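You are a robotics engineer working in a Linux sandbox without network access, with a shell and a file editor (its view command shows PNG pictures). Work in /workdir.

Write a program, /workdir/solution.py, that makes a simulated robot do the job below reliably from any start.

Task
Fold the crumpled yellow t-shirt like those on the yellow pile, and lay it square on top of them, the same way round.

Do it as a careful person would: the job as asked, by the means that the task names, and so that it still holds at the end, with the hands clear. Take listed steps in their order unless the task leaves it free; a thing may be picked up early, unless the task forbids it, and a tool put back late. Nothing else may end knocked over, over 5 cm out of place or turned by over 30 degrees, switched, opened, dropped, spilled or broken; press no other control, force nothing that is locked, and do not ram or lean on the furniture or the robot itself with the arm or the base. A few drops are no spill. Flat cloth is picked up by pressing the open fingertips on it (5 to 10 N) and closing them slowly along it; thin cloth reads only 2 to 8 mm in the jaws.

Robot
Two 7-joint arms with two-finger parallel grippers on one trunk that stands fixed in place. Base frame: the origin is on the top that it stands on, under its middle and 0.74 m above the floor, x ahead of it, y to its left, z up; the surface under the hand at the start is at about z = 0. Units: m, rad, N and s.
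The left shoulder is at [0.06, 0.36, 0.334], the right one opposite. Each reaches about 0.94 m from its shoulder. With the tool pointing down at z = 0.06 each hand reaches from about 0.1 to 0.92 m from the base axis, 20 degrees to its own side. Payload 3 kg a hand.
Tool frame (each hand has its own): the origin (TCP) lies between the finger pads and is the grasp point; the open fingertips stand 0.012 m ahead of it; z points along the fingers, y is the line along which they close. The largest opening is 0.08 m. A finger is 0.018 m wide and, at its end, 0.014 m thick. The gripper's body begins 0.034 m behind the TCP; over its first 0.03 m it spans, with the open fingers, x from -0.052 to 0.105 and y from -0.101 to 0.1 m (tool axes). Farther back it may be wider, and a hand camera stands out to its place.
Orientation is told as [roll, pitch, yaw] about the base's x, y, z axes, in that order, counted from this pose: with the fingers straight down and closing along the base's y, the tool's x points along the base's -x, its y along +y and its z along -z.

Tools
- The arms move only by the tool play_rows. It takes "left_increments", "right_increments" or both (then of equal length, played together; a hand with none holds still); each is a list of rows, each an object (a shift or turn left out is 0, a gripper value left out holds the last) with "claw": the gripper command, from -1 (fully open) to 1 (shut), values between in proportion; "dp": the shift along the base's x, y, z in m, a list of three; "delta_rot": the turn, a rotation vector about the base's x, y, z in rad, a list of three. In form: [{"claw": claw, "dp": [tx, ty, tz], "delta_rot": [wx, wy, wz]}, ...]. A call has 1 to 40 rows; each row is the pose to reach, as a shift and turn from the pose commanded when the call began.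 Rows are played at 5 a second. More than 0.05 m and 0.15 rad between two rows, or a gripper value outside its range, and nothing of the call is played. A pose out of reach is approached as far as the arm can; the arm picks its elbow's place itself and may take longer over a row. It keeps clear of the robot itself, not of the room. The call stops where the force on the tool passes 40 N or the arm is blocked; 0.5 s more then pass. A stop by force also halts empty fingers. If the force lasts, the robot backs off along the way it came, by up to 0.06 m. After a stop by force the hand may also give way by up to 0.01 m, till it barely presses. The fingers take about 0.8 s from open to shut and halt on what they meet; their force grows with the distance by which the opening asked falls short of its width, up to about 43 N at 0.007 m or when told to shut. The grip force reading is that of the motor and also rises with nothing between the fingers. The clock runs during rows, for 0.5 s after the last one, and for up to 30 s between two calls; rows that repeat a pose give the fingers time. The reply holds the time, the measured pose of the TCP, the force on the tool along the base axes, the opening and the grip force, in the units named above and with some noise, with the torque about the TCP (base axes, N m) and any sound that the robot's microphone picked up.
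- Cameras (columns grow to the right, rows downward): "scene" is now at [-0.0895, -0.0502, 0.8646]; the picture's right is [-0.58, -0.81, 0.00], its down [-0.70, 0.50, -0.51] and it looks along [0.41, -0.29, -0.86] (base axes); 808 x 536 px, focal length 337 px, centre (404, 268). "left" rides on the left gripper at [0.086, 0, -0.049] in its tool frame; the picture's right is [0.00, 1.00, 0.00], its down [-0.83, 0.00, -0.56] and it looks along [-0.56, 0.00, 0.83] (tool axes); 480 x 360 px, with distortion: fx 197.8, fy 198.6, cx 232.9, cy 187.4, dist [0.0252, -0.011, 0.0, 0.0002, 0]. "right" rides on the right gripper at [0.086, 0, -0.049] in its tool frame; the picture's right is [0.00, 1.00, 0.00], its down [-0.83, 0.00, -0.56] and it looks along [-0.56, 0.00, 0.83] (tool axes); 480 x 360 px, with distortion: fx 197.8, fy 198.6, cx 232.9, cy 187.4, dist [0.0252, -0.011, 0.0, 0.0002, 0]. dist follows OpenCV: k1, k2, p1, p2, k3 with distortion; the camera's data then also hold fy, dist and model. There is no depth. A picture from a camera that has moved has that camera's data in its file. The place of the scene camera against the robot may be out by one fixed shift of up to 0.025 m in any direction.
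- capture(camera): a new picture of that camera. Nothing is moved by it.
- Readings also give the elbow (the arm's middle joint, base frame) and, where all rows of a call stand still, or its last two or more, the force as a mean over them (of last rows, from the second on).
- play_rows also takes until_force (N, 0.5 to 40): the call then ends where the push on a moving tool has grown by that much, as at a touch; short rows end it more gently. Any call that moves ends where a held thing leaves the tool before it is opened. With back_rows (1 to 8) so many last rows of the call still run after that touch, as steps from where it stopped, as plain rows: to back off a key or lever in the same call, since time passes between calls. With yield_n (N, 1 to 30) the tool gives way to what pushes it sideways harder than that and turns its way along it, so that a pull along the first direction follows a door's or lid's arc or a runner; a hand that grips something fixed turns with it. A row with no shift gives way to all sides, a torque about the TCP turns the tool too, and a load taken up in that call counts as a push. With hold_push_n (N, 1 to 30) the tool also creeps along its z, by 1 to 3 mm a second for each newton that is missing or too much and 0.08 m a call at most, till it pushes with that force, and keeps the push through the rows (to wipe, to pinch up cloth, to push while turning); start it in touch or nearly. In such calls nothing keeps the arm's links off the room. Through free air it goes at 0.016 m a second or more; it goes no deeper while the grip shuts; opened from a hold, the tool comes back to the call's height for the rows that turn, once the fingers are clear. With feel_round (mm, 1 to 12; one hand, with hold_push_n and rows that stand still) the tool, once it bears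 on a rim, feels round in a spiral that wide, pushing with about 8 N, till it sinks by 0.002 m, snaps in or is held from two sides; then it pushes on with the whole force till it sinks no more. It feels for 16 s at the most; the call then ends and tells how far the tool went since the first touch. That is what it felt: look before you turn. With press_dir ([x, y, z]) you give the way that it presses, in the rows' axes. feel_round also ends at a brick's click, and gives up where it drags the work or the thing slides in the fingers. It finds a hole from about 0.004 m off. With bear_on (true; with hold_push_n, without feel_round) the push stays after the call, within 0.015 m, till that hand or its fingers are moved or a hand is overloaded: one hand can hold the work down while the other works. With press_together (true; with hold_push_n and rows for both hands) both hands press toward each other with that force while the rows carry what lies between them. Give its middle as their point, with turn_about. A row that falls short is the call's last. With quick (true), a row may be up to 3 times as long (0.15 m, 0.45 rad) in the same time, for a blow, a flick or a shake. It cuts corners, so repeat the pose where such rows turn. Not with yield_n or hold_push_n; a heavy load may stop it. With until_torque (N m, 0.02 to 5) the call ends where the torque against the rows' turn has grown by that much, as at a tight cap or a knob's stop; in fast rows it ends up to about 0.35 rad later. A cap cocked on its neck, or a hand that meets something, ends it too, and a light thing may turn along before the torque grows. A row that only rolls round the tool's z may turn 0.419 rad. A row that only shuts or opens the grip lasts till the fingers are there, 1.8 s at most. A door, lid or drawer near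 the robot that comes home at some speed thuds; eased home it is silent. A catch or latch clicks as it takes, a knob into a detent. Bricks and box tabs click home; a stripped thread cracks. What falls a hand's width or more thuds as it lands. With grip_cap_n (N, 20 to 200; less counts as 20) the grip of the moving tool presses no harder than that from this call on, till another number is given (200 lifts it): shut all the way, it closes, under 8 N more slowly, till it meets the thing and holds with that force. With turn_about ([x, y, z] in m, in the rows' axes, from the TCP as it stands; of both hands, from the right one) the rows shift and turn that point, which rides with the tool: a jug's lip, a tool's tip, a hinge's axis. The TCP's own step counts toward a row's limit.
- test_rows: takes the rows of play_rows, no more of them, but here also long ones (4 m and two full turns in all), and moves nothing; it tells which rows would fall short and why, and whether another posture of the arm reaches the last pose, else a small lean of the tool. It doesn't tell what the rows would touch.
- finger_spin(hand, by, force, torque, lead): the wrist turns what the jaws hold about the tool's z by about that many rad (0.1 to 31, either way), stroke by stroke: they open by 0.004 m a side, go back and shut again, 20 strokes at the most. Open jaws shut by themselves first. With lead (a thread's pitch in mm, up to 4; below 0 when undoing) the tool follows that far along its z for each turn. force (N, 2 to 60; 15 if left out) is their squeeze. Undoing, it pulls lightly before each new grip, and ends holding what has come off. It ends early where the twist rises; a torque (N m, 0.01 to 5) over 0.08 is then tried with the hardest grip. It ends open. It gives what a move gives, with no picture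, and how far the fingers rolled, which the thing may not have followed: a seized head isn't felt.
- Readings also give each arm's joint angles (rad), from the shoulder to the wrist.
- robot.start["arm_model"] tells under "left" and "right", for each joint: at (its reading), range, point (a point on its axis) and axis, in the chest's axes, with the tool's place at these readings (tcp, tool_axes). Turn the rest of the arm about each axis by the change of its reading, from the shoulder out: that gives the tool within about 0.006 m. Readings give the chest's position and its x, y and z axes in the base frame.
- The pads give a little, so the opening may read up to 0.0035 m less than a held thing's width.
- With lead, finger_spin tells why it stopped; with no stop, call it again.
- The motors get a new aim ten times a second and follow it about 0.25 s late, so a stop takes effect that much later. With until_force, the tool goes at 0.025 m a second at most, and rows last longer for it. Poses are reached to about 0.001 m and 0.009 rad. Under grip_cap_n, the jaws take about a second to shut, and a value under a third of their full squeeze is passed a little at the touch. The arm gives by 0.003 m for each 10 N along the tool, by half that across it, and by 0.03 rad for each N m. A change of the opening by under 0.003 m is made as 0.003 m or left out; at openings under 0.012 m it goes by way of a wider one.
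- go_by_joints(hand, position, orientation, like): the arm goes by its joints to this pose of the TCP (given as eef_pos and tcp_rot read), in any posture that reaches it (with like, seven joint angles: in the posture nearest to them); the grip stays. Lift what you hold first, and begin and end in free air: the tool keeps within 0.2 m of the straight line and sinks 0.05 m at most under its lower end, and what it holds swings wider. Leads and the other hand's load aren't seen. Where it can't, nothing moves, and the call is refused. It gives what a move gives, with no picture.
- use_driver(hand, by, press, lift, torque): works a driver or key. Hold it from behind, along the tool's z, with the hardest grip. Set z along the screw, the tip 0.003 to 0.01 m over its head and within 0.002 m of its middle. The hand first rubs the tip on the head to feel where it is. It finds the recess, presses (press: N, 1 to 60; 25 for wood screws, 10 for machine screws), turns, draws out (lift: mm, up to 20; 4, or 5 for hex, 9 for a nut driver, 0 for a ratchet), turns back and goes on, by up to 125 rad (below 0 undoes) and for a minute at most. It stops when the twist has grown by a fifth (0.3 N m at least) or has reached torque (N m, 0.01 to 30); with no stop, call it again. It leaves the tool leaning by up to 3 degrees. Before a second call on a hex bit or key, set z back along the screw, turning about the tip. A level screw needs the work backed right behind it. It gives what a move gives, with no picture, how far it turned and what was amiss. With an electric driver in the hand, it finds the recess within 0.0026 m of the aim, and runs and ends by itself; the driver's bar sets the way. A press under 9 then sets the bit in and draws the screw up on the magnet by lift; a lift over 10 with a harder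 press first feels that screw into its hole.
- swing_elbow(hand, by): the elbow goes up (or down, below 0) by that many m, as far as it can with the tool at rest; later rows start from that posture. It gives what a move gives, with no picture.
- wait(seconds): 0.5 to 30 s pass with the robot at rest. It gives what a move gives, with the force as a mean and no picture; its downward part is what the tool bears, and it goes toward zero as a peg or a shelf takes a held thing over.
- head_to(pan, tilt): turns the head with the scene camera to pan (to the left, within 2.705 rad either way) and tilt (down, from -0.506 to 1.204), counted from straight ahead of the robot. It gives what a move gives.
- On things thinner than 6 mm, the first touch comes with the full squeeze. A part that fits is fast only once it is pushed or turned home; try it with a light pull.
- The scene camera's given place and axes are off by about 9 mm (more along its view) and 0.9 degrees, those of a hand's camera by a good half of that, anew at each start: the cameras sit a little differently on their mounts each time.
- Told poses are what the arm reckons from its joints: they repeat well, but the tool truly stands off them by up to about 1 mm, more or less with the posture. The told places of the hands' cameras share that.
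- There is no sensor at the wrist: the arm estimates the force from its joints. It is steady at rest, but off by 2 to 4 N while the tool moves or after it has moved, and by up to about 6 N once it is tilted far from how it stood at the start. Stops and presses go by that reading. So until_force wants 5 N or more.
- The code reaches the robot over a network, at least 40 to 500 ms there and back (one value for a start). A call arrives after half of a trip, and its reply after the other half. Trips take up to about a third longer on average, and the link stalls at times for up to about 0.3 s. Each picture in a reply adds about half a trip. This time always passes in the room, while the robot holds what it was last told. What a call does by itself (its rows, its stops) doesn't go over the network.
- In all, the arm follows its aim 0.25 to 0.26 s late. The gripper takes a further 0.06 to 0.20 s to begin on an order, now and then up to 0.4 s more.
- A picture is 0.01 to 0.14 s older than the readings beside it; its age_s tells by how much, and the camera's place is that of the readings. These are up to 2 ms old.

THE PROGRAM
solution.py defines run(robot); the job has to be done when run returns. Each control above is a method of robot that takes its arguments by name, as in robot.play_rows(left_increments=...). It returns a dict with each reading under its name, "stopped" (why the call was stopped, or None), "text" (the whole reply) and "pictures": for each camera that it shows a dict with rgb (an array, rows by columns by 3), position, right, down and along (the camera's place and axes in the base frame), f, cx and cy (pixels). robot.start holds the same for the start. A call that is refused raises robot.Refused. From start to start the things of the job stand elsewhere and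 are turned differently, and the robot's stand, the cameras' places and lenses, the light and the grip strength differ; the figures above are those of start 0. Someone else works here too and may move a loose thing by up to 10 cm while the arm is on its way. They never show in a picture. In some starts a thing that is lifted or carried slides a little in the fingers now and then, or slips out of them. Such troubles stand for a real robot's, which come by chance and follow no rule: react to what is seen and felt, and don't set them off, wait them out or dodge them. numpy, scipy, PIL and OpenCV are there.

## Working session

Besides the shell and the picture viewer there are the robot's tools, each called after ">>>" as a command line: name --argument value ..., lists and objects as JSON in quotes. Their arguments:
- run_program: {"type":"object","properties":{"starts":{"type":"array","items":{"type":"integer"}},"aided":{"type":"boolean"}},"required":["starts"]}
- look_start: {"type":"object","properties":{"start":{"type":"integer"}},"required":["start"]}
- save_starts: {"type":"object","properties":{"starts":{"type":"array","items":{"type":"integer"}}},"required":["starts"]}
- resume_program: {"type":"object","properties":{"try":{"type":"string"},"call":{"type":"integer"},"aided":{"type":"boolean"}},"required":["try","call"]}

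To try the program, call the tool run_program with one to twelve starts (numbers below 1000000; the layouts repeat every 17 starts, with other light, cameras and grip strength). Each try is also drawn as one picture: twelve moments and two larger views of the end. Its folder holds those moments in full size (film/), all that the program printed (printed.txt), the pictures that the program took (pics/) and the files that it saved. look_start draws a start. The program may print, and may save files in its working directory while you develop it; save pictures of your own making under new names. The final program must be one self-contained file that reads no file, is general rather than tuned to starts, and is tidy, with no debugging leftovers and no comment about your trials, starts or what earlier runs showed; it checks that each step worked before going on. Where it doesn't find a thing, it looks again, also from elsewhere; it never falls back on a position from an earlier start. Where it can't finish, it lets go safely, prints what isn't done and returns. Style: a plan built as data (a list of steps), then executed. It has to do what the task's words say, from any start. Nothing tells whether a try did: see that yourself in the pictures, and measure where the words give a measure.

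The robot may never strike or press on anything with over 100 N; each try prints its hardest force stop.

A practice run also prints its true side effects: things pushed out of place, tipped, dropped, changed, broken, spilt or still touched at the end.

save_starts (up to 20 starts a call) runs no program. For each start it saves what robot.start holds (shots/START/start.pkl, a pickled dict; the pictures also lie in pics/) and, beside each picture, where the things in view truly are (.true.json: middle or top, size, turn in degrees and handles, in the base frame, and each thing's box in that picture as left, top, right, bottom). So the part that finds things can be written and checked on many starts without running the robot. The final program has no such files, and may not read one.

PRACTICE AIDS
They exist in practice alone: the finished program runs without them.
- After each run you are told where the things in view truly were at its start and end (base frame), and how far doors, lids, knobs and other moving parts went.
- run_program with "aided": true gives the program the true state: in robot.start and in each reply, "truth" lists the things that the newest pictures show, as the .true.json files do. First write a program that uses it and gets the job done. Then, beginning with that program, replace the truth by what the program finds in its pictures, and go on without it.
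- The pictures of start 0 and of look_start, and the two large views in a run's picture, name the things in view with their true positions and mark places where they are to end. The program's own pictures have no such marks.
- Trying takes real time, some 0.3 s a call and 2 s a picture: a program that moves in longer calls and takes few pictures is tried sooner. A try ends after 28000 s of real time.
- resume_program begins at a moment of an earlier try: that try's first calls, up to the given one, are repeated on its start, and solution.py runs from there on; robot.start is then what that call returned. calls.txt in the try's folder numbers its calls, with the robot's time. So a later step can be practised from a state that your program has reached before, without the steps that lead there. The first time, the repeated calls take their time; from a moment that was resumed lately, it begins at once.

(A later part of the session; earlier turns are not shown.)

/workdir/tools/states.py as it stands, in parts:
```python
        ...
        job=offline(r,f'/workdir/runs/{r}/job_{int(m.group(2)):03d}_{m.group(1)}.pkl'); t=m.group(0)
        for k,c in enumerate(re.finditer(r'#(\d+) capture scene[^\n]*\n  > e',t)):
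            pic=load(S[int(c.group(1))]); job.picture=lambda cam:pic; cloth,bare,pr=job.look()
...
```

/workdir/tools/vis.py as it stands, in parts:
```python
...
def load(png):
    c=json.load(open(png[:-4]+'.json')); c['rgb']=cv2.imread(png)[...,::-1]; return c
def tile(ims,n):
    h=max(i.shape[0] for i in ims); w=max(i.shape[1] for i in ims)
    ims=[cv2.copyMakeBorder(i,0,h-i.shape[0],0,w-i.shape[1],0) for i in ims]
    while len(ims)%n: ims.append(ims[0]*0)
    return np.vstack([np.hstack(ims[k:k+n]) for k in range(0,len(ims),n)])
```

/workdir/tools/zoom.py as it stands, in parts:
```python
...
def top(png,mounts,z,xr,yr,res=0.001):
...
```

```bash
cd /workdir; for s in 68 85 40 41 44 45; do echo "##### $s"; grep "^==\|^  >\|^!!" runs/046_start$s/log.txt | cut -c1-150 | sed 's/ after call / @/; s/ clock.*//' | tr '\n' ' ' | fold -w 230; echo; done; python3 tools/t_end.py 046_start68 046_start85 046_start40 046_start41 046_start44 046_start45
```

```text
##### 68
== survey @0   > agreeing 319 == find_pile @5   > [0.254 0.203] -0.0 sea -2.2 == take_off_pile @11 == make_room @11   > [0.275 0.369] 4.6 sea 6.3 == open_out @18   > e0.0143   > e0.0164   > e0.0036 !! Couldn't open the shirt out: 
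the shoulders don't come free == open_out @67   > e0.0055   > e0.0020 == lay_flat @98   > e0.0037 == fold_first_side @106   > e0.0020   > [-0.002  0.004  0.004 -0.003] bow 0.002 oh 0.018 == fold_second_side @114 == check_strip @12
3   > 0.430x0.184 +0.010 -0.009 88.3 == shift_strip @123   > 0.429x0.184 +0.010 -0.008 90.0 == fold_hem @131 == check_bundle @140   > 0.214x0.190 +0.012 -0.012 -91.1 == slide_to_edge @140   > 0.214x0.186 +0.003 -0.008 -1.6 == fetc
h_pile @146   > [0.275 0.37 ] 4.4 sea 6.2 == lay_on_pile @150   > 0.214x0.187 +0.003 -0.008 -1.7 == smooth_collar @157 == check_pile @161   > [0.28  0.365] 3.0 sea 8.8 == return_pile @162   > [0.28  0.364] 3.0 sea 9.6   > [0.275 0
.198] 2.6 sea 9.7 == clear_hands @168 !! undone [] 
##### 85
== survey @0   > agreeing 295 == find_pile @5   > [0.253 0.201] 0.1 sea -2.0 == take_off_pile @11 == make_room @11   > [0.273 0.368] 3.5 sea 4.7 == open_out @18   > e0.0072   > e0.0032 == lay_flat @49   > e0.0068 == fold_first_sid
e @58   > e0.0019   > e0.0016   > [-0.    -0.001 -0.    -0.005] bow 0.004 oh 0.022 == fold_second_side @77 == check_strip @87   > 0.427x0.178 +0.009 -0.010 88.9 == shift_strip @87   > 0.428x0.178 +0.009 -0.009 90.6 == fold_hem @95
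 == check_bundle @104   > 0.214x0.188 +0.018 -0.015 -90.9 !! Couldn't check the folded shirt: the folded shirt isn't square == open_out @108   > e0.0168   > e0.0030   > e0.0051 == lay_flat @152   > e0.0114 == fold_first_side @160 
  > e0.0016   > e0.0019   > [-0.006  0.004  0.006 -0.004] bow 0.005 oh 0.018 == fold_second_side @177 == check_strip @187   > 0.426x0.182 +0.009 -0.012 88.5 == shift_strip @187   > 0.427x0.182 +0.009 -0.011 91.6 == fold_hem @195 =
= check_bundle @204   > 0.212x0.197 +0.010 -0.016 -89.2 == slide_to_edge @204   > 0.212x0.190 +0.002 -0.010 -0.9 == fetch_pile @210   > [0.273 0.368] 3.6 sea 5.1 == lay_on_pile @214   > 0.212x0.191 +0.002 -0.010 -0.9 == smooth_col
lar @221 == check_pile @225   > [0.277 0.359] 1.8 sea 5.3 == return_pile @226   > [0.277 0.36 ] 1.7 sea 4.4   > [0.276 0.189] 1.7 sea 4.8 == clear_hands @232 !! undone [] 
##### 40
== survey @0   > agreeing 562 == find_pile @5   > [0.303 0.501] 1.2 sea 4.1 == take_off_pile @11 == make_room @11 == open_out @13   > e0.0080   > e0.0033 == lay_flat @46   > e0.0112 == fold_first_side @54   > e0.0021   > e0.0017  
 > [-0.003  0.002 -0.001  0.001] bow 0.003 oh 0.018 == fold_second_side @74 == check_strip @85   > 0.428x0.186 +0.009 -0.009 88.3 == shift_strip @85 == fold_hem @85 == check_bundle @94   > 0.216x0.191 +0.009 -0.014 -90.1 == slide_
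to_edge @94   > 0.216x0.185 +0.003 -0.008 -1.5 == fetch_pile @100   > [0.303 0.502] 1.5 sea 2.7 == lay_on_pile @104   > 0.216x0.186 +0.002 -0.008 -1.5 == smooth_collar @111 == check_pile @115   > [0.31  0.499] 0.8 sea 2.7 == retur
n_pile @116 == clear_hands @116 !! undone [] 
##### 41
== survey @0   > agreeing 701 == find_pile @5   > [0.302 0.454] 1.7 sea 2.9 == take_off_pile @11 == make_room @11 == open_out @13   > e0.0059   > e0.0029 == lay_flat @46   > e0.0148 == fold_first_side @54   > e0.0050   > e0.0022  
 > [ 0.029  0.019  0.016 -0.001] bow 0.010 oh 0.026   > e0.0049   > e0.0046   > [-0.012 -0.014 -0.009 -0.011] bow 0.012 oh 0.030   > e0.0030 !! Couldn't fold in the first side: the first fold doesn't come out straight == open_out 
@109   > e0.0065   > e0.0055   > e0.0025 == lay_flat @156   > e0.0034 == fold_first_side @164   > e0.0054   > e0.0057   > e0.0071   > e0.0067   > e0.0074 !! Couldn't fold in the first side: the first fold doesn't come out straight
 == make_room @218   > [0.302 0.454] 1.8 sea 3.0 == open_out @221   > e0.0169   > e0.0034 == lay_flat @252   > e0.0168 == fold_first_side @262 !! Couldn't fold in the first side: the shirt doesn't lie flat == open_out @266   > e0.
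0035 == lay_flat @284   > e0.0069 == fold_first_side @293   > e0.0023   > [-0.01   0.001  0.006  0.009] bow 0.003 oh 0.016   > e0.0021   > e0.0022   > [-0.006  0.005  0.008  0.007] bow 0.004 oh 0.020 == fold_second_side @323 == ch
eck_strip @334   > 0.430x0.185 +0.009 -0.012 87.9 == shift_strip @334 == fold_hem @334 == check_bundle @343   > 0.217x0.186 +0.011 -0.012 -90.0 == slide_to_edge @343   > 0.217x0.185 +0.006 -0.016 -4.5   > 0.217x0.185 +0.002 -0.015
 -2.2 == fetch_pile @354   > [0.302 0.454] 1.6 sea 2.8 == lay_on_pile @358   > 0.217x0.185 +0.002 -0.016 -2.0 == smooth_collar @365 == check_pile @369   > [0.293 0.449] 3.2 sea 3.6 == return_pile @370 == clear_hands @370 !! undone
 [] 
##### 44
== survey @0   > agreeing 460 == find_pile @5   > [0.303 0.349] 1.6 sea 0.8 == take_off_pile @11 == make_room @11 == open_out @13   > e0.0120   > e0.0256   > e0.0028 !! Couldn't open the shirt out: the shoulders don't come free ==
 open_out @67   > e0.0055 == lay_flat @82   > e0.0071 == fold_first_side @91   > e0.0022   > e0.0020   > [-0.007  0.001  0.004  0.004] bow 0.003 oh 0.020 == fold_second_side @110 == check_strip @121   > 0.429x0.189 +0.009 -0.011 8
8.8 == shift_strip @121 == fold_hem @121 == check_bundle @130   > 0.212x0.197 +0.017 -0.014 -91.2 !! Couldn't check the folded shirt: the folded shirt isn't square == open_out @134   > e0.0094   > e0.0292   > e0.0029 == lay_flat @
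182   > e0.0052 == fold_first_side @191   > e0.0017   > [-0.012 -0.002  0.002  0.006] bow 0.001 oh 0.016   > e0.0022   > e0.0022   > [-0.004 -0.002  0.008  0.002] bow 0.004 oh 0.018 == fold_second_side @222 == check_strip @233   >
 0.429x0.184 +0.008 -0.013 88.1 == shift_strip @233 == fold_hem @233 == check_bundle @242   > 0.208x0.191 +0.014 -0.014 -91.6 == slide_to_edge @242   > 0.208x0.186 +0.002 -0.006 -0.8 == fetch_pile @248   > [0.304 0.349] 1.7 sea 2.
9 == lay_on_pile @252   > 0.208x0.186 +0.003 -0.006 -0.9 == smooth_collar @259 == check_pile @263   > [0.308 0.346] 3.1 sea 6.1 == return_pile @264 == clear_hands @264 !! undone [] 
##### 45
== survey @0   > agreeing 605 == find_pile @5   > [0.304 0.353] 1.7 sea 0.8 == take_off_pile @11 == make_room @11 == open_out @13   > e0.0063   > e0.0035 == lay_flat @46   > e0.0059 == fold_first_side @54   > e0.0024   > e0.0019  
 > [-0.001  0.005  0.002 -0.001] bow 0.003 oh 0.022 == fold_second_side @74 == check_strip @84   > 0.430x0.184 +0.011 -0.009 88.9 == shift_strip @84 == fold_hem @84 == check_bundle @93   > 0.216x0.188 +0.011 -0.011 -92.7 == slide_
to_edge @93   > 0.216x0.183 +0.001 -0.009 -0.3 == fetch_pile @99   > [0.304 0.354] 1.5 sea 2.7 == lay_on_pile @103   > 0.216x0.183 +0.001 -0.009 -0.3 == smooth_collar @110 == check_pile @114   > [0.307 0.354] 1.2 sea 7.3 == return
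_pile @115 == clear_hands @115 !! undone [] 
046_start68 beyond pile: near 0.001 far -0.005 right 0.006 left 0.016 own 0.214 x 0.196 stray 0.011 print [ 0.005 -0.005] 2.6
046_start85 beyond pile: near 0.007 far -0.004 right 0.010 left 0.002 own 0.223 x 0.195 stray 0.005 print [ 0.004 -0.009] 0.3
046_start40 beyond pile: near -0.005 far -0.005 right 0.008 left 0.002 own 0.211 x 0.195 stray 0.004 print [ 0.007 -0.002] -0.0
046_start41 beyond pile: near 0.010 far -0.004 right 0.006 left 0.008 own 0.221 x 0.194 stray 0.012 print [-0.009 -0.005] 0.8
046_start44 beyond pile: near 0.009 far -0.005 right 0.007 left 0.001 own 0.226 x 0.186 stray 0.005 print [ 0.004 -0.003] 3.1
046_start45 beyond pile: near -0.001 far -0.007 right 0.005 left 0.002 own 0.214 x 0.191 stray 0.004 print [0.003 0.   ] 4.5
```

View /workdir/pics/o.png

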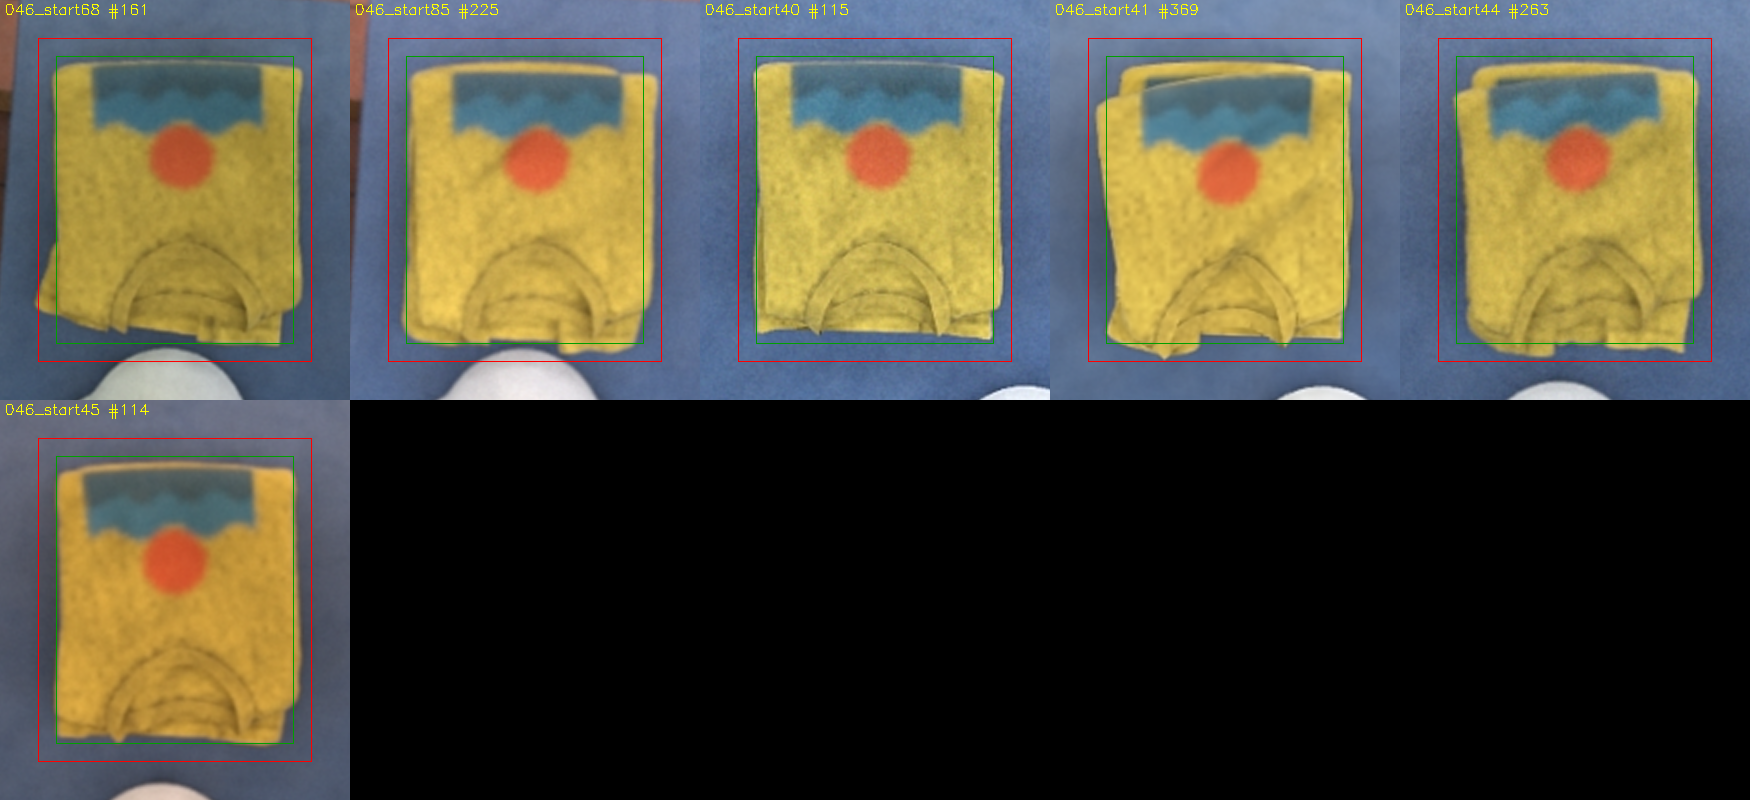

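```bash
cd /workdir && python3 - <<'E'
import sys,glob,re,cv2
sys.path.insert(0,'tools')
from vis import *
ims=[]
for s in (68,85,40,41,44,45):
    fs=sorted(glob.glob(f'runs/046_start{s}/dbg*.png'))
    n={68:11,85:11}.get(s,8)
    row=[cv2.imread(f) for f in fs[-n:]]
    if s in (68,85): row=[row[i] for i in (2,3,4,5,7,8)]
    elif s==41: row=[cv2.imread(f) for f in fs[-9:]]; row=[row[i] for i in (1,2,3,4,7,8)]
    else: row=[row[i] for i in (1,2,3,4,6,7)]
    ims+= [r[:, 15:325] for r in row]
cv2.imwrite('pics/o.png',tile(ims,6))
E
```

```text
(no output)
```

View /workdir/pics/o.png

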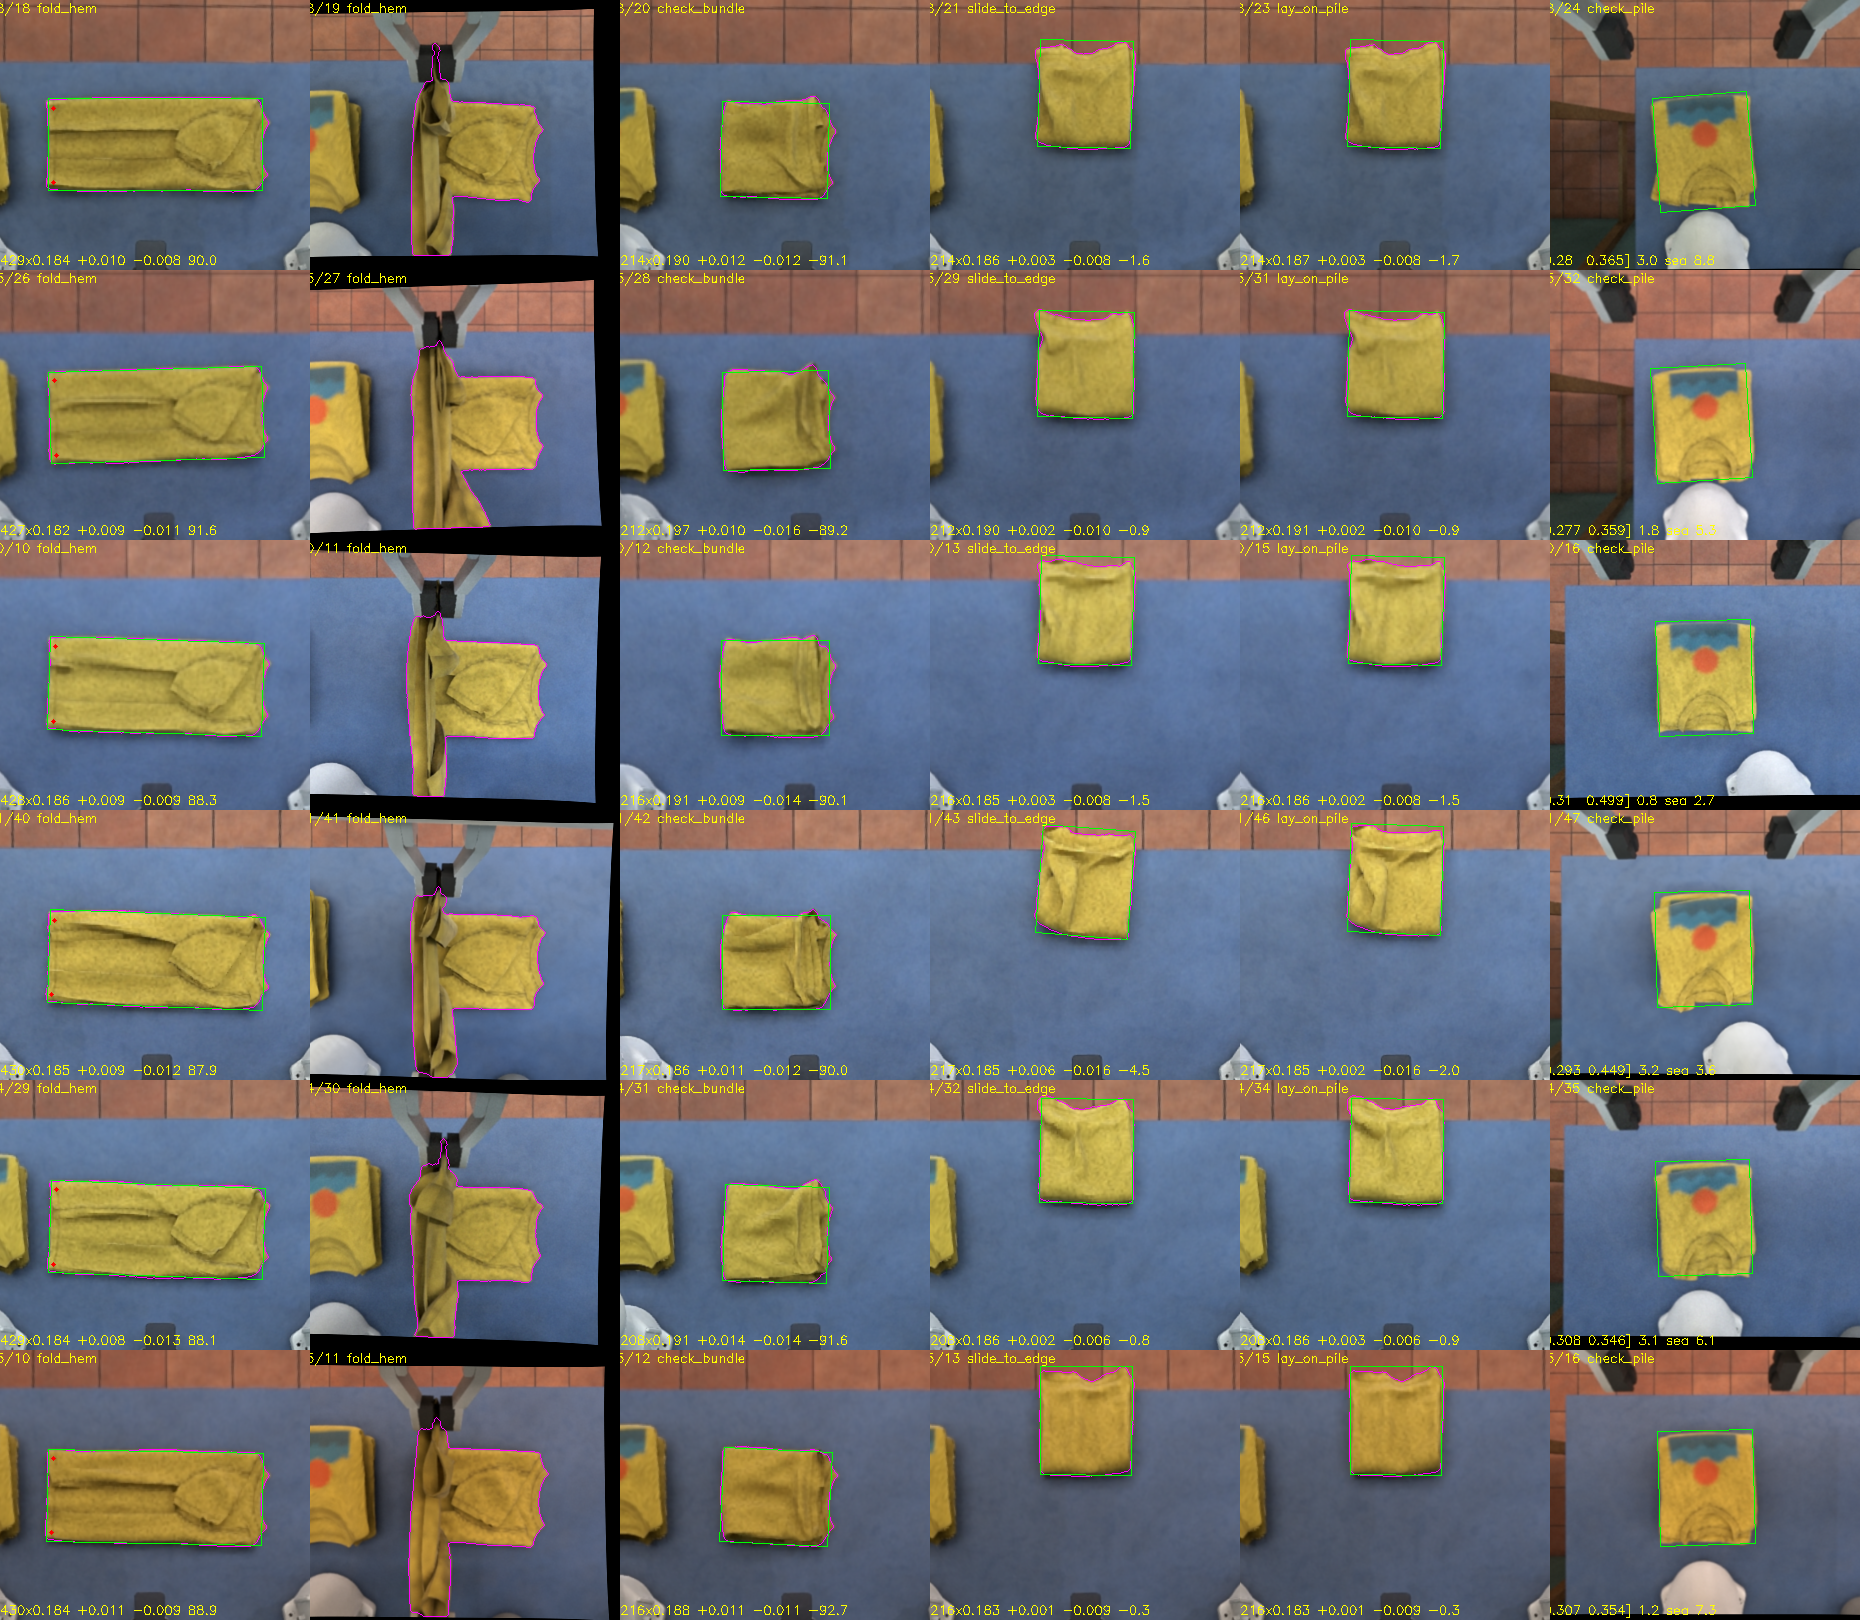

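```bash
cd /workdir && for s in 41 44 85 45 40 68; do echo "##### $s"; awk '/^== fold_second_side/{f=1} /^== check_strip/{f=0} f' runs/046_start$s/log.txt | grep -v "^        q\|stops so far\|capture" | cut -c1-130 | awk '/^==/{n=0} {n++} n>=8 && n<=22'; done | head -150
```

```text
##### 41
#329 play_rows  real 2386 clock 795.6 
      l [0.4271, 0.1932, 0.0145] [-0.002, -0.002, -1.587] F[0.1, 1.1, 11.1] w0.0406 g0.2
#330 play_rows  real 2407 clock 802.0 
      l [0.4276, 0.1928, 0.0148] [0.0, -0.002, -1.587] F[-0.2, 0.1, 8.8] w0.0033 g10.6
#331 play_rows  real 2428 clock 807.3 
      l [0.3347, 0.1939, 0.0262] [0.07, -0.002, -1.588] F[0.6, -0.1, 2.7] w0.003 g10.1
      r [0.2397, -0.1031, 0.0262] [-0.03, 0.004, 1.578] F[-3.7, 1.3, 2.1] w0.0026 g27.6
#332 play_rows  real 2450 clock 814.5 
      l [0.3996, 0.3003, 0.2602] [-0.002, 0.0, -1.574] F[-0.6, -1.0, 0.7] w0.03 g0.1
      r [0.3999, -0.3, 0.2599] [0.009, -0.002, 1.578] F[-3.9, 2.1, -1.1] w0.0304 g0.1
#333 go_by_joints  real 2451 clock 815.9 
      l [0.3997, 0.2997, 0.2602] [-0.002, 0.0, -1.574] F[1.4, 0.4, 1.5] w0.03 g0.1
      r [0.3995, -0.3, 0.2594] [0.005, 0.003, 1.574] F[-3.9, 1.7, -1.3] w0.0304 g0.1
#334 go_by_joints  real 2451 clock 817.2 
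      l [0.3996, 0.2996, 0.2603] [-0.002, 0.0, -1.574] F[1.6, 0.4, 1.0] w0.03 g0.2
##### 44
#116 play_rows  real 842 clock 267.5 
      l [0.4276, 0.1874, 0.0144] [-0.005, 0.002, -1.581] F[-1.0, -0.2, 11.2] w0.0403 g0.0
#117 play_rows  real 865 clock 273.8 
      l [0.4277, 0.1865, 0.0144] [-0.003, 0.002, -1.583] F[-1.9, 0.0, 9.1] w0.0026 g17.3
#118 play_rows  real 887 clock 279.2 
      l [0.3321, 0.1874, 0.0259] [0.077, -0.003, -1.578] F[-0.5, -1.0, 1.6] w0.0026 g17.5
      r [0.2504, -0.1054, 0.0264] [-0.079, 0.004, 1.574] F[0.2, -0.8, -0.5] w0.0026 g40.6
#119 play_rows  real 895 clock 282.6 
      l [0.3999, 0.2998, 0.2601] [-0.003, 0.0, -1.578] F[-2.1, -0.9, 1.0] w0.0296 g0.0
      r [0.3994, -0.3007, 0.2608] [-0.001, -0.002, 1.572] F[1.6, 2.7, -1.6] w0.0296 g0.0
#120 go_by_joints  real 896 clock 284.0 
      l [0.3998, 0.2997, 0.2605] [0.0, 0.002, -1.569] F[-1.0, -0.7, 2.7] w0.0296 g0.1
      r [0.3994, -0.3006, 0.2608] [-0.004, 0.002, 1.571] F[1.4, 2.7, -1.6] w0.0296 g0.0
#121 go_by_joints  real 897 clock 285.6 
      l [0.3997, 0.2996, 0.2606] [0.0, 0.002, -1.569] F[-1.0, -0.4, 2.7] w0.0296 g0.2
#228 play_rows  real 1738 clock 567.9 
      l [0.429, 0.1877, 0.0146] [-0.007, 0.002, -1.583] F[-0.4, -0.5, 4.7] w0.0399 g0.1
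#229 play_rows  real 1762 clock 574.2 
      l [0.4288, 0.1877, 0.0146] [-0.002, -0.002, -1.583] F[-0.5, -1.5, 6.0] w0.0032 g6.1
#230 play_rows  real 1787 clock 579.5 
      l [0.3279, 0.1892, 0.0258] [0.042, -0.005, -1.586] F[-1.0, -1.6, 2.6] w0.0024 g41.4
      r [0.2399, -0.1013, 0.0255] [-0.042, 0.007, 1.574] F[0.2, 0.9, -0.6] w0.0024 g41.1
#231 play_rows  real 1813 clock 587.7 
      l [0.3997, 0.2999, 0.2595] [-0.004, 0.0, -1.572] F[-0.7, -0.5, -0.1] w0.0303 g0.1
      r [0.3991, -0.2988, 0.2591] [0.003, 0.005, 1.571] F[-0.4, 1.5, -0.6] w0.0304 g0.0
#232 go_by_joints  real 1814 clock 589.1 
      l [0.4003, 0.3, 0.2597] [-0.002, 0.0, -1.572] F[-0.6, -1.3, 2.0] w0.0303 g0.1
      r [0.3991, -0.2989, 0.2591] [0.003, 0.004, 1.571] F[-0.7, 1.4, -0.5] w0.0304 g0.0
#233 go_by_joints  real 1815 clock 590.5 
      l [0.4003, 0.2999, 0.2598] [-0.002, 0.0, -1.572] F[-0.6, -1.2, 2.0] w0.0303 g0.0
##### 85
#83 play_rows  real 633 clock 220.5 
      l [0.3869, 0.1851, 0.0143] [0.0, -0.002, -1.6] F[-2.2, 2.2, 21.6] w0.04 g0.6
#84 play_rows  real 658 clock 226.8 
      l [0.387, 0.1847, 0.0151] [0.0, -0.002, -1.602] F[0.2, -1.1, 3.3] w0.0029 g8.4
#85 play_rows  real 679 clock 232.2 
      l [0.2799, 0.1882, 0.0265] [-0.213, -0.014, -1.6] F[0.8, 0.4, 1.7] w0.0029 g9.1
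      r [0.1934, -0.116, 0.0256] [0.288, 0.007, 1.569] F[2.0, 0.6, -0.9] w0.0023 g39.8
#86 play_rows  real 688 clock 235.0 
      l [0.3993, 0.3003, 0.2604] [-0.002, -0.007, -1.573] F[0.5, -1.8, 0.4] w0.0299 g0.1
      r [0.3992, -0.3005, 0.2596] [0.009, -0.009, 1.572] F[1.3, 0.4, -2.8] w0.0304 g0.1
#87 go_by_joints  real 688 clock 236.3 
      l [0.3999, 0.3004, 0.2602] [0.002, -0.002, -1.573] F[0.1, -1.0, 0.3] w0.0299 g0.0
      r [0.3993, -0.3003, 0.2595] [0.005, -0.002, 1.573] F[1.0, -0.8, -2.8] w0.0304 g0.1
#183 play_rows  real 1445 clock 490.9 
      l [0.3788, 0.1889, 0.0143] [-0.004, 0.002, -1.588] F[-1.4, -1.0, 9.5] w0.0398 g0.3
#184 play_rows  real 1472 clock 497.2 
      l [0.3793, 0.1885, 0.0145] [-0.002, 0.0, -1.588] F[-1.6, -0.8, 9.1] w0.0029 g8.8
#185 play_rows  real 1494 clock 502.6 
      l [0.2788, 0.1906, 0.0269] [-0.227, -0.01, -1.59] F[1.3, -1.8, 1.7] w0.0027 g8.3
      r [0.1845, -0.1088, 0.026] [0.283, 0.012, 1.578] F[1.2, 0.2, -1.5] w0.0023 g40.0
#186 play_rows  real 1502 clock 505.3 
      l [0.4001, 0.2993, 0.2602] [-0.005, 0.003, -1.569] F[0.6, -1.0, 0.0] w0.0297 g0.0
      r [0.3999, -0.2996, 0.2597] [0.002, 0.002, 1.576] F[-0.7, 0.3, -2.3] w0.0304 g0.0
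#187 go_by_joints  real 1503 clock 507.1 
      l [0.3998, 0.3, 0.2599] [0.005, -0.005, -1.567] F[-0.4, -0.3, 0.2] w0.0297 g0.0
      r [0.3996, -0.2994, 0.2598] [-0.002, 0.005, 1.575] F[0.4, -0.4, -2.9] w0.0304 g0.2
##### 45
#80 play_rows  real 536 clock 184.2 
      l [0.436, 0.1822, 0.0147] [0.002, 0.003, -1.573] F[0.2, -0.1, 6.0] w0.0398 g0.1
#81 play_rows  real 558 clock 190.6 
      l [0.4359, 0.182, 0.0146] [-0.002, 0.001, -1.576] F[-0.9, -1.2, 7.9] w0.0035 g4.5
#82 play_rows  real 583 clock 196.7 
      l [0.3246, 0.1816, 0.0263] [0.066, -0.002, -1.569] F[0.5, 0.9, 0.5] w0.0032 g3.7
      r [0.2526, -0.1231, 0.0269] [0.052, 0.005, 1.569] F[-0.1, -0.1, 1.3] w0.0029 g21.5
#83 play_rows  real 590 clock 199.6 
      l [0.3982, 0.3004, 0.2595] [-0.004, 0.0, -1.573] F[0.7, -0.5, -0.3] w0.0302 g0.0
      r [0.3997, -0.3006, 0.2598] [0.005, -0.007, 1.573] F[-1.3, 0.5, 0.1] w0.03 g0.1
#84 go_by_joints  real 591 clock 201.1 
      l [0.4005, 0.3005, 0.26] [0.0, -0.003, -1.571] F[0.8, 0.8, 2.1] w0.0302 g0.0
      r [0.3998, -0.3003, 0.2602] [-0.003, 0.002, 1.572] F[-1.4, 0.5, 0.3] w0.03 g0.0
##### 40
#80 play_rows  real 589 clock 200.6 
      l [0.4368, 0.1886, 0.0147] [-0.004, -0.002, -1.583] F[-0.6, 0.6, 3.8] w0.0401 g0.3
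#81 play_rows  real 616 clock 207.0 
      l [0.4371, 0.1883, 0.0149] [0.002, -0.003, -1.583] F[-1.3, 0.3, 4.6] w0.0031 g8.4
#82 play_rows  real 639 clock 212.4 
      l [0.3337, 0.1907, 0.0267] [0.08, -0.009, -1.586] F[-0.7, 0.6, 0.3] w0.0027 g7.3
      r [0.256, -0.1071, 0.0264] [-0.104, 0.002, 1.569] F[-1.4, -0.9, 1.5] w0.0027 g30.1
#83 play_rows  real 650 clock 216.0 
      l [0.3989, 0.3002, 0.2602] [0.0, -0.005, -1.572] F[-0.7, -0.7, -1.2] w0.0298 g0.0
      r [0.3989, -0.3004, 0.2595] [0.007, -0.009, 1.567] F[0.6, 0.0, -0.4] w0.0298 g0.1
#84 go_by_joints  real 651 clock 217.8 
      l [0.4003, 0.3004, 0.26] [0.0, -0.003, -1.571] F[-1.1, 0.4, -0.3] w0.0298 g0.0
      r [0.3991, -0.3004, 0.26] [0.004, -0.005, 1.566] F[-0.1, 0.1, -0.9] w0.0298 g0.0
#85 go_by_joints  real 653 clock 219.6 
      l [0.4003, 0.3003, 0.2601] [0.0, -0.003, -1.571] F[-1.0, 0.3, 0.0] w0.0298 g0.1
##### 68
#120 play_rows  real 920 clock 300.6 
      l [0.3915, 0.1829, 0.0147] [-0.003, -0.005, -1.573] F[1.6, 0.2, 6.7] w0.0401 g0.0
#121 play_rows  real 925 clock 302.1 
      l [0.3914, 0.1823, 0.0154] [0.003, -0.005, -1.572] F[1.2, -1.2, 2.3] w0.0022 g23.2
#122 play_rows  real 945 clock 307.3 
      l [0.2844, 0.1828, 0.0266] [-0.173, -0.007, -1.571] F[1.1, 0.1, 0.5] w0.0022 g23.6
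      r [0.2127, -0.1159, 0.026] [0.213, 0.004, 1.571] F[0.3, 0.7, 0.4] w0.0029 g23.0
#123 play_rows  real 953 clock 310.1 
      l [0.4001, 0.3001, 0.2602] [-0.003, -0.009, -1.573] F[0.6, -1.5, -1.2] w0.0302 g0.0
      r [0.3996, -0.2991, 0.2596] [0.012, -0.002, 1.576] F[2.1, -0.5, -0.4] w0.0298 g0.0
```

```bash
cd /workdir && cat tools/zoom.py; ls tools; ls runs/046_start41 | head -80 | tr '\n' ' '; ls runs/046_start41/pics | tail -30 | tr '\n' ' '; ls runs/046_start41/film
```

```text
# zoom.py MOUNTRUN z xlo xhi ylo yhi png...  -> calibrated top views with a grid
import sys,pickle,glob; sys.path.insert(0,'/workdir/tools')
from vis import *
exec(open('/workdir/src/motion.py').read()); exec(open('/workdir/src/vision.py').read())
def top(png,mounts,z,xr,yr,res=0.001):
    n=png[:-4].split('_')[-1]; pic=load(png); v=View(n,pic,mounts[n])
    xs=np.arange(xr[1],xr[0],-res); ys=np.arange(yr[1],yr[0],-res)
    uv=v.pixels(np.stack(np.meshgrid(xs,ys,indexing='ij'),-1),z).astype(np.float32)
    im=cv2.remap(np.ascontiguousarray(pic['rgb'][...,::-1]),uv[...,0],uv[...,1],cv2.INTER_CUBIC); o=im.copy()
    for x in np.arange(np.ceil(xr[0]*20),np.floor(xr[1]*20)+1)/20:
        r=int(round((xr[1]-x)/res)); cv2.line(o,(0,r),(im.shape[1],r),(255,255,255),1)
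        for I in (im,o): cv2.putText(I,f'{x:.2f}',(2,r-2),0,.4,(255,255,255))
    for y in np.arange(np.ceil(yr[0]*20),np.floor(yr[1]*20)+1)/20:
        c=int(round((yr[1]-y)/res)); cv2.line(o,(c,0),(c,im.shape[0]),(255,255,255),1)
        for I in (im,o): cv2.putText(I,f'{y:.2f}',(c+2,12),0,.35,(255,255,255))
    im=cv2.addWeighted(im,.85,o,.15,0); cv2.putText(im,'/'.join(png.split('/')[-3::2]),(40,im.shape[0]-8),0,.5,(0,255,255))
    return im
if __name__=='__main__':
    a=sys.argv; z,x0,x1,y0,y1=map(float,a[2:7])
    ims=[top(p,pickle.load(open((f'/workdir/runs/{a[1]}' if a[1]!='-' else p.split('/pics')[0])+'/mounts.pkl','rb')),z,(x0,x1),(y0,y1)) for p in a[7:]]
    im=tile(ims,min(len(ims),max(1,1900//ims[0].shape[1])))
    cv2.imwrite('/workdir/pics/o.png',im)
dbg.py
dry.py
fake.py
hem.py
hem2.py
kin.py
lg.sh
qdata.py
show.py
states.py
t_cal.py
t_cmp.py
t_cut.py
t_end.py
t_fit.py
t_grip.py
t_new.py
t_pile.py
t_search.py
t_states.py
t_sun.py
vis.py
widths.py
zoom.py
calls.txt dbg01.png dbg02.png dbg03.png dbg04.png dbg05.png dbg06.png dbg07.png dbg08.png dbg09.png dbg10.png dbg11.png dbg12.png dbg13.png dbg14.png dbg15.png dbg16.png dbg17.png dbg18.png dbg19.png dbg20.png dbg21.png dbg22.png dbg23.png dbg24.png dbg25.png dbg26.png dbg27.png dbg28.png dbg29.png dbg30.png dbg31.png dbg32.png dbg33.png dbg34.png dbg35.png dbg36.png dbg37.png dbg38.png dbg39.png dbg40.png dbg41.png dbg42.png dbg43.png dbg44.png dbg45.png dbg46.png dbg47.png film film.png job_000_survey.pkl job_005_find_pile.pkl job_011_make_room.pkl job_011_take_off_pile.pkl job_013_open_out.pkl job_046_lay_flat.pkl job_054_fold_first_side.pkl job_109_open_out.pkl job_156_lay_flat.pkl job_164_fold_first_side.pkl job_218_make_room.pkl job_221_open_out.pkl job_252_lay_flat.pkl job_262_fold_first_side.pkl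 job_266_open_out.pkl job_284_lay_flat.pkl job_293_fold_first_side.pkl job_323_fold_second_side.pkl job_334_check_strip.pkl job_334_fold_hem.pkl job_334_shift_strip.pkl job_343_check_bundle.pkl job_343_slide_to_edge.pkl job_354_fetch_pile.pkl job_358_lay_on_pile.pkl job_365_smooth_collar.pkl job_369_check_pile.pkl job_370_clear_hands.pkl job_370_return_pile.pkl log.txt 340_scene.json 340_scene.png 342_scene.json 342_scene.png 351_scene.json 351_scene.png 355_scene.json 355_scene.png 362_scene.json 362_scene.png 364_scene.json 364_scene.png 368_left.json 368_left.png 371_scene.json 371_scene.png 373_scene.json 373_scene.png 377_scene.json 377_scene.png 379_scene.json 379_scene.png 382_scene.json 382_scene.png 384_left.json 384_left.png 386_scene.json 386_scene.png 398_left.json 398_left.png 00_0s.png
01_132s.png
02_248s.png
03_376s.png
04_456s.png
05_576s.png
06_641s.png
07_708s.png
08_757s.png
09_849s.png
10_864s.png
11_914s.png
```

```bash
cd /workdir && python3 - <<'E'
import sys,glob,re,cv2,pickle
sys.path.insert(0,'tools')
from zoom import *
ims=[]
for r in sorted(glob.glob('runs/04[456]_*')):
    log=open(r+'/log.txt').read()
    fs=sorted(glob.glob(r+'/pics/*_scene.png')); off=len(fs)-log.count('capture scene')
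    for m in re.finditer(r'== check_strip after call (\d+)',log):
        if 'fold_second_side' not in log[:m.start()].rsplit('==',1)[1][:20]: continue
        k=log[:m.start()].count('capture scene')
        seg=log[:m.start()].rsplit('==',1)[1]
        L=re.findall(r'\n      l \[([\d.]+), [-\d.]+, ([\d.]+)\].*? w([\d.]+)',seg)
        held=[l for l in L if 0.001<float(l[2])<0.01]
        if len(held)<2: continue
        travel=float(held[0][0])-float(held[-1][0]); x=float(held[-1][0])
        im=top(fs[off+k],pickle.load(open(r+'/mounts.pkl','rb')),0.007,(x-0.16,x+0.09),(-0.1,0.25),0.00095)
        cv2.putText(im,f'travel {travel:.3f} w {held[-1][2]}',(40,30),0,.5,(0,255,255)); ims.append((travel,im[:260,:366]))
ims.sort(key=lambda t:t[0])
cv2.imwrite('pics/o.png',tile([i for _,i in ims],5))
E
```

```text
(no output)
```

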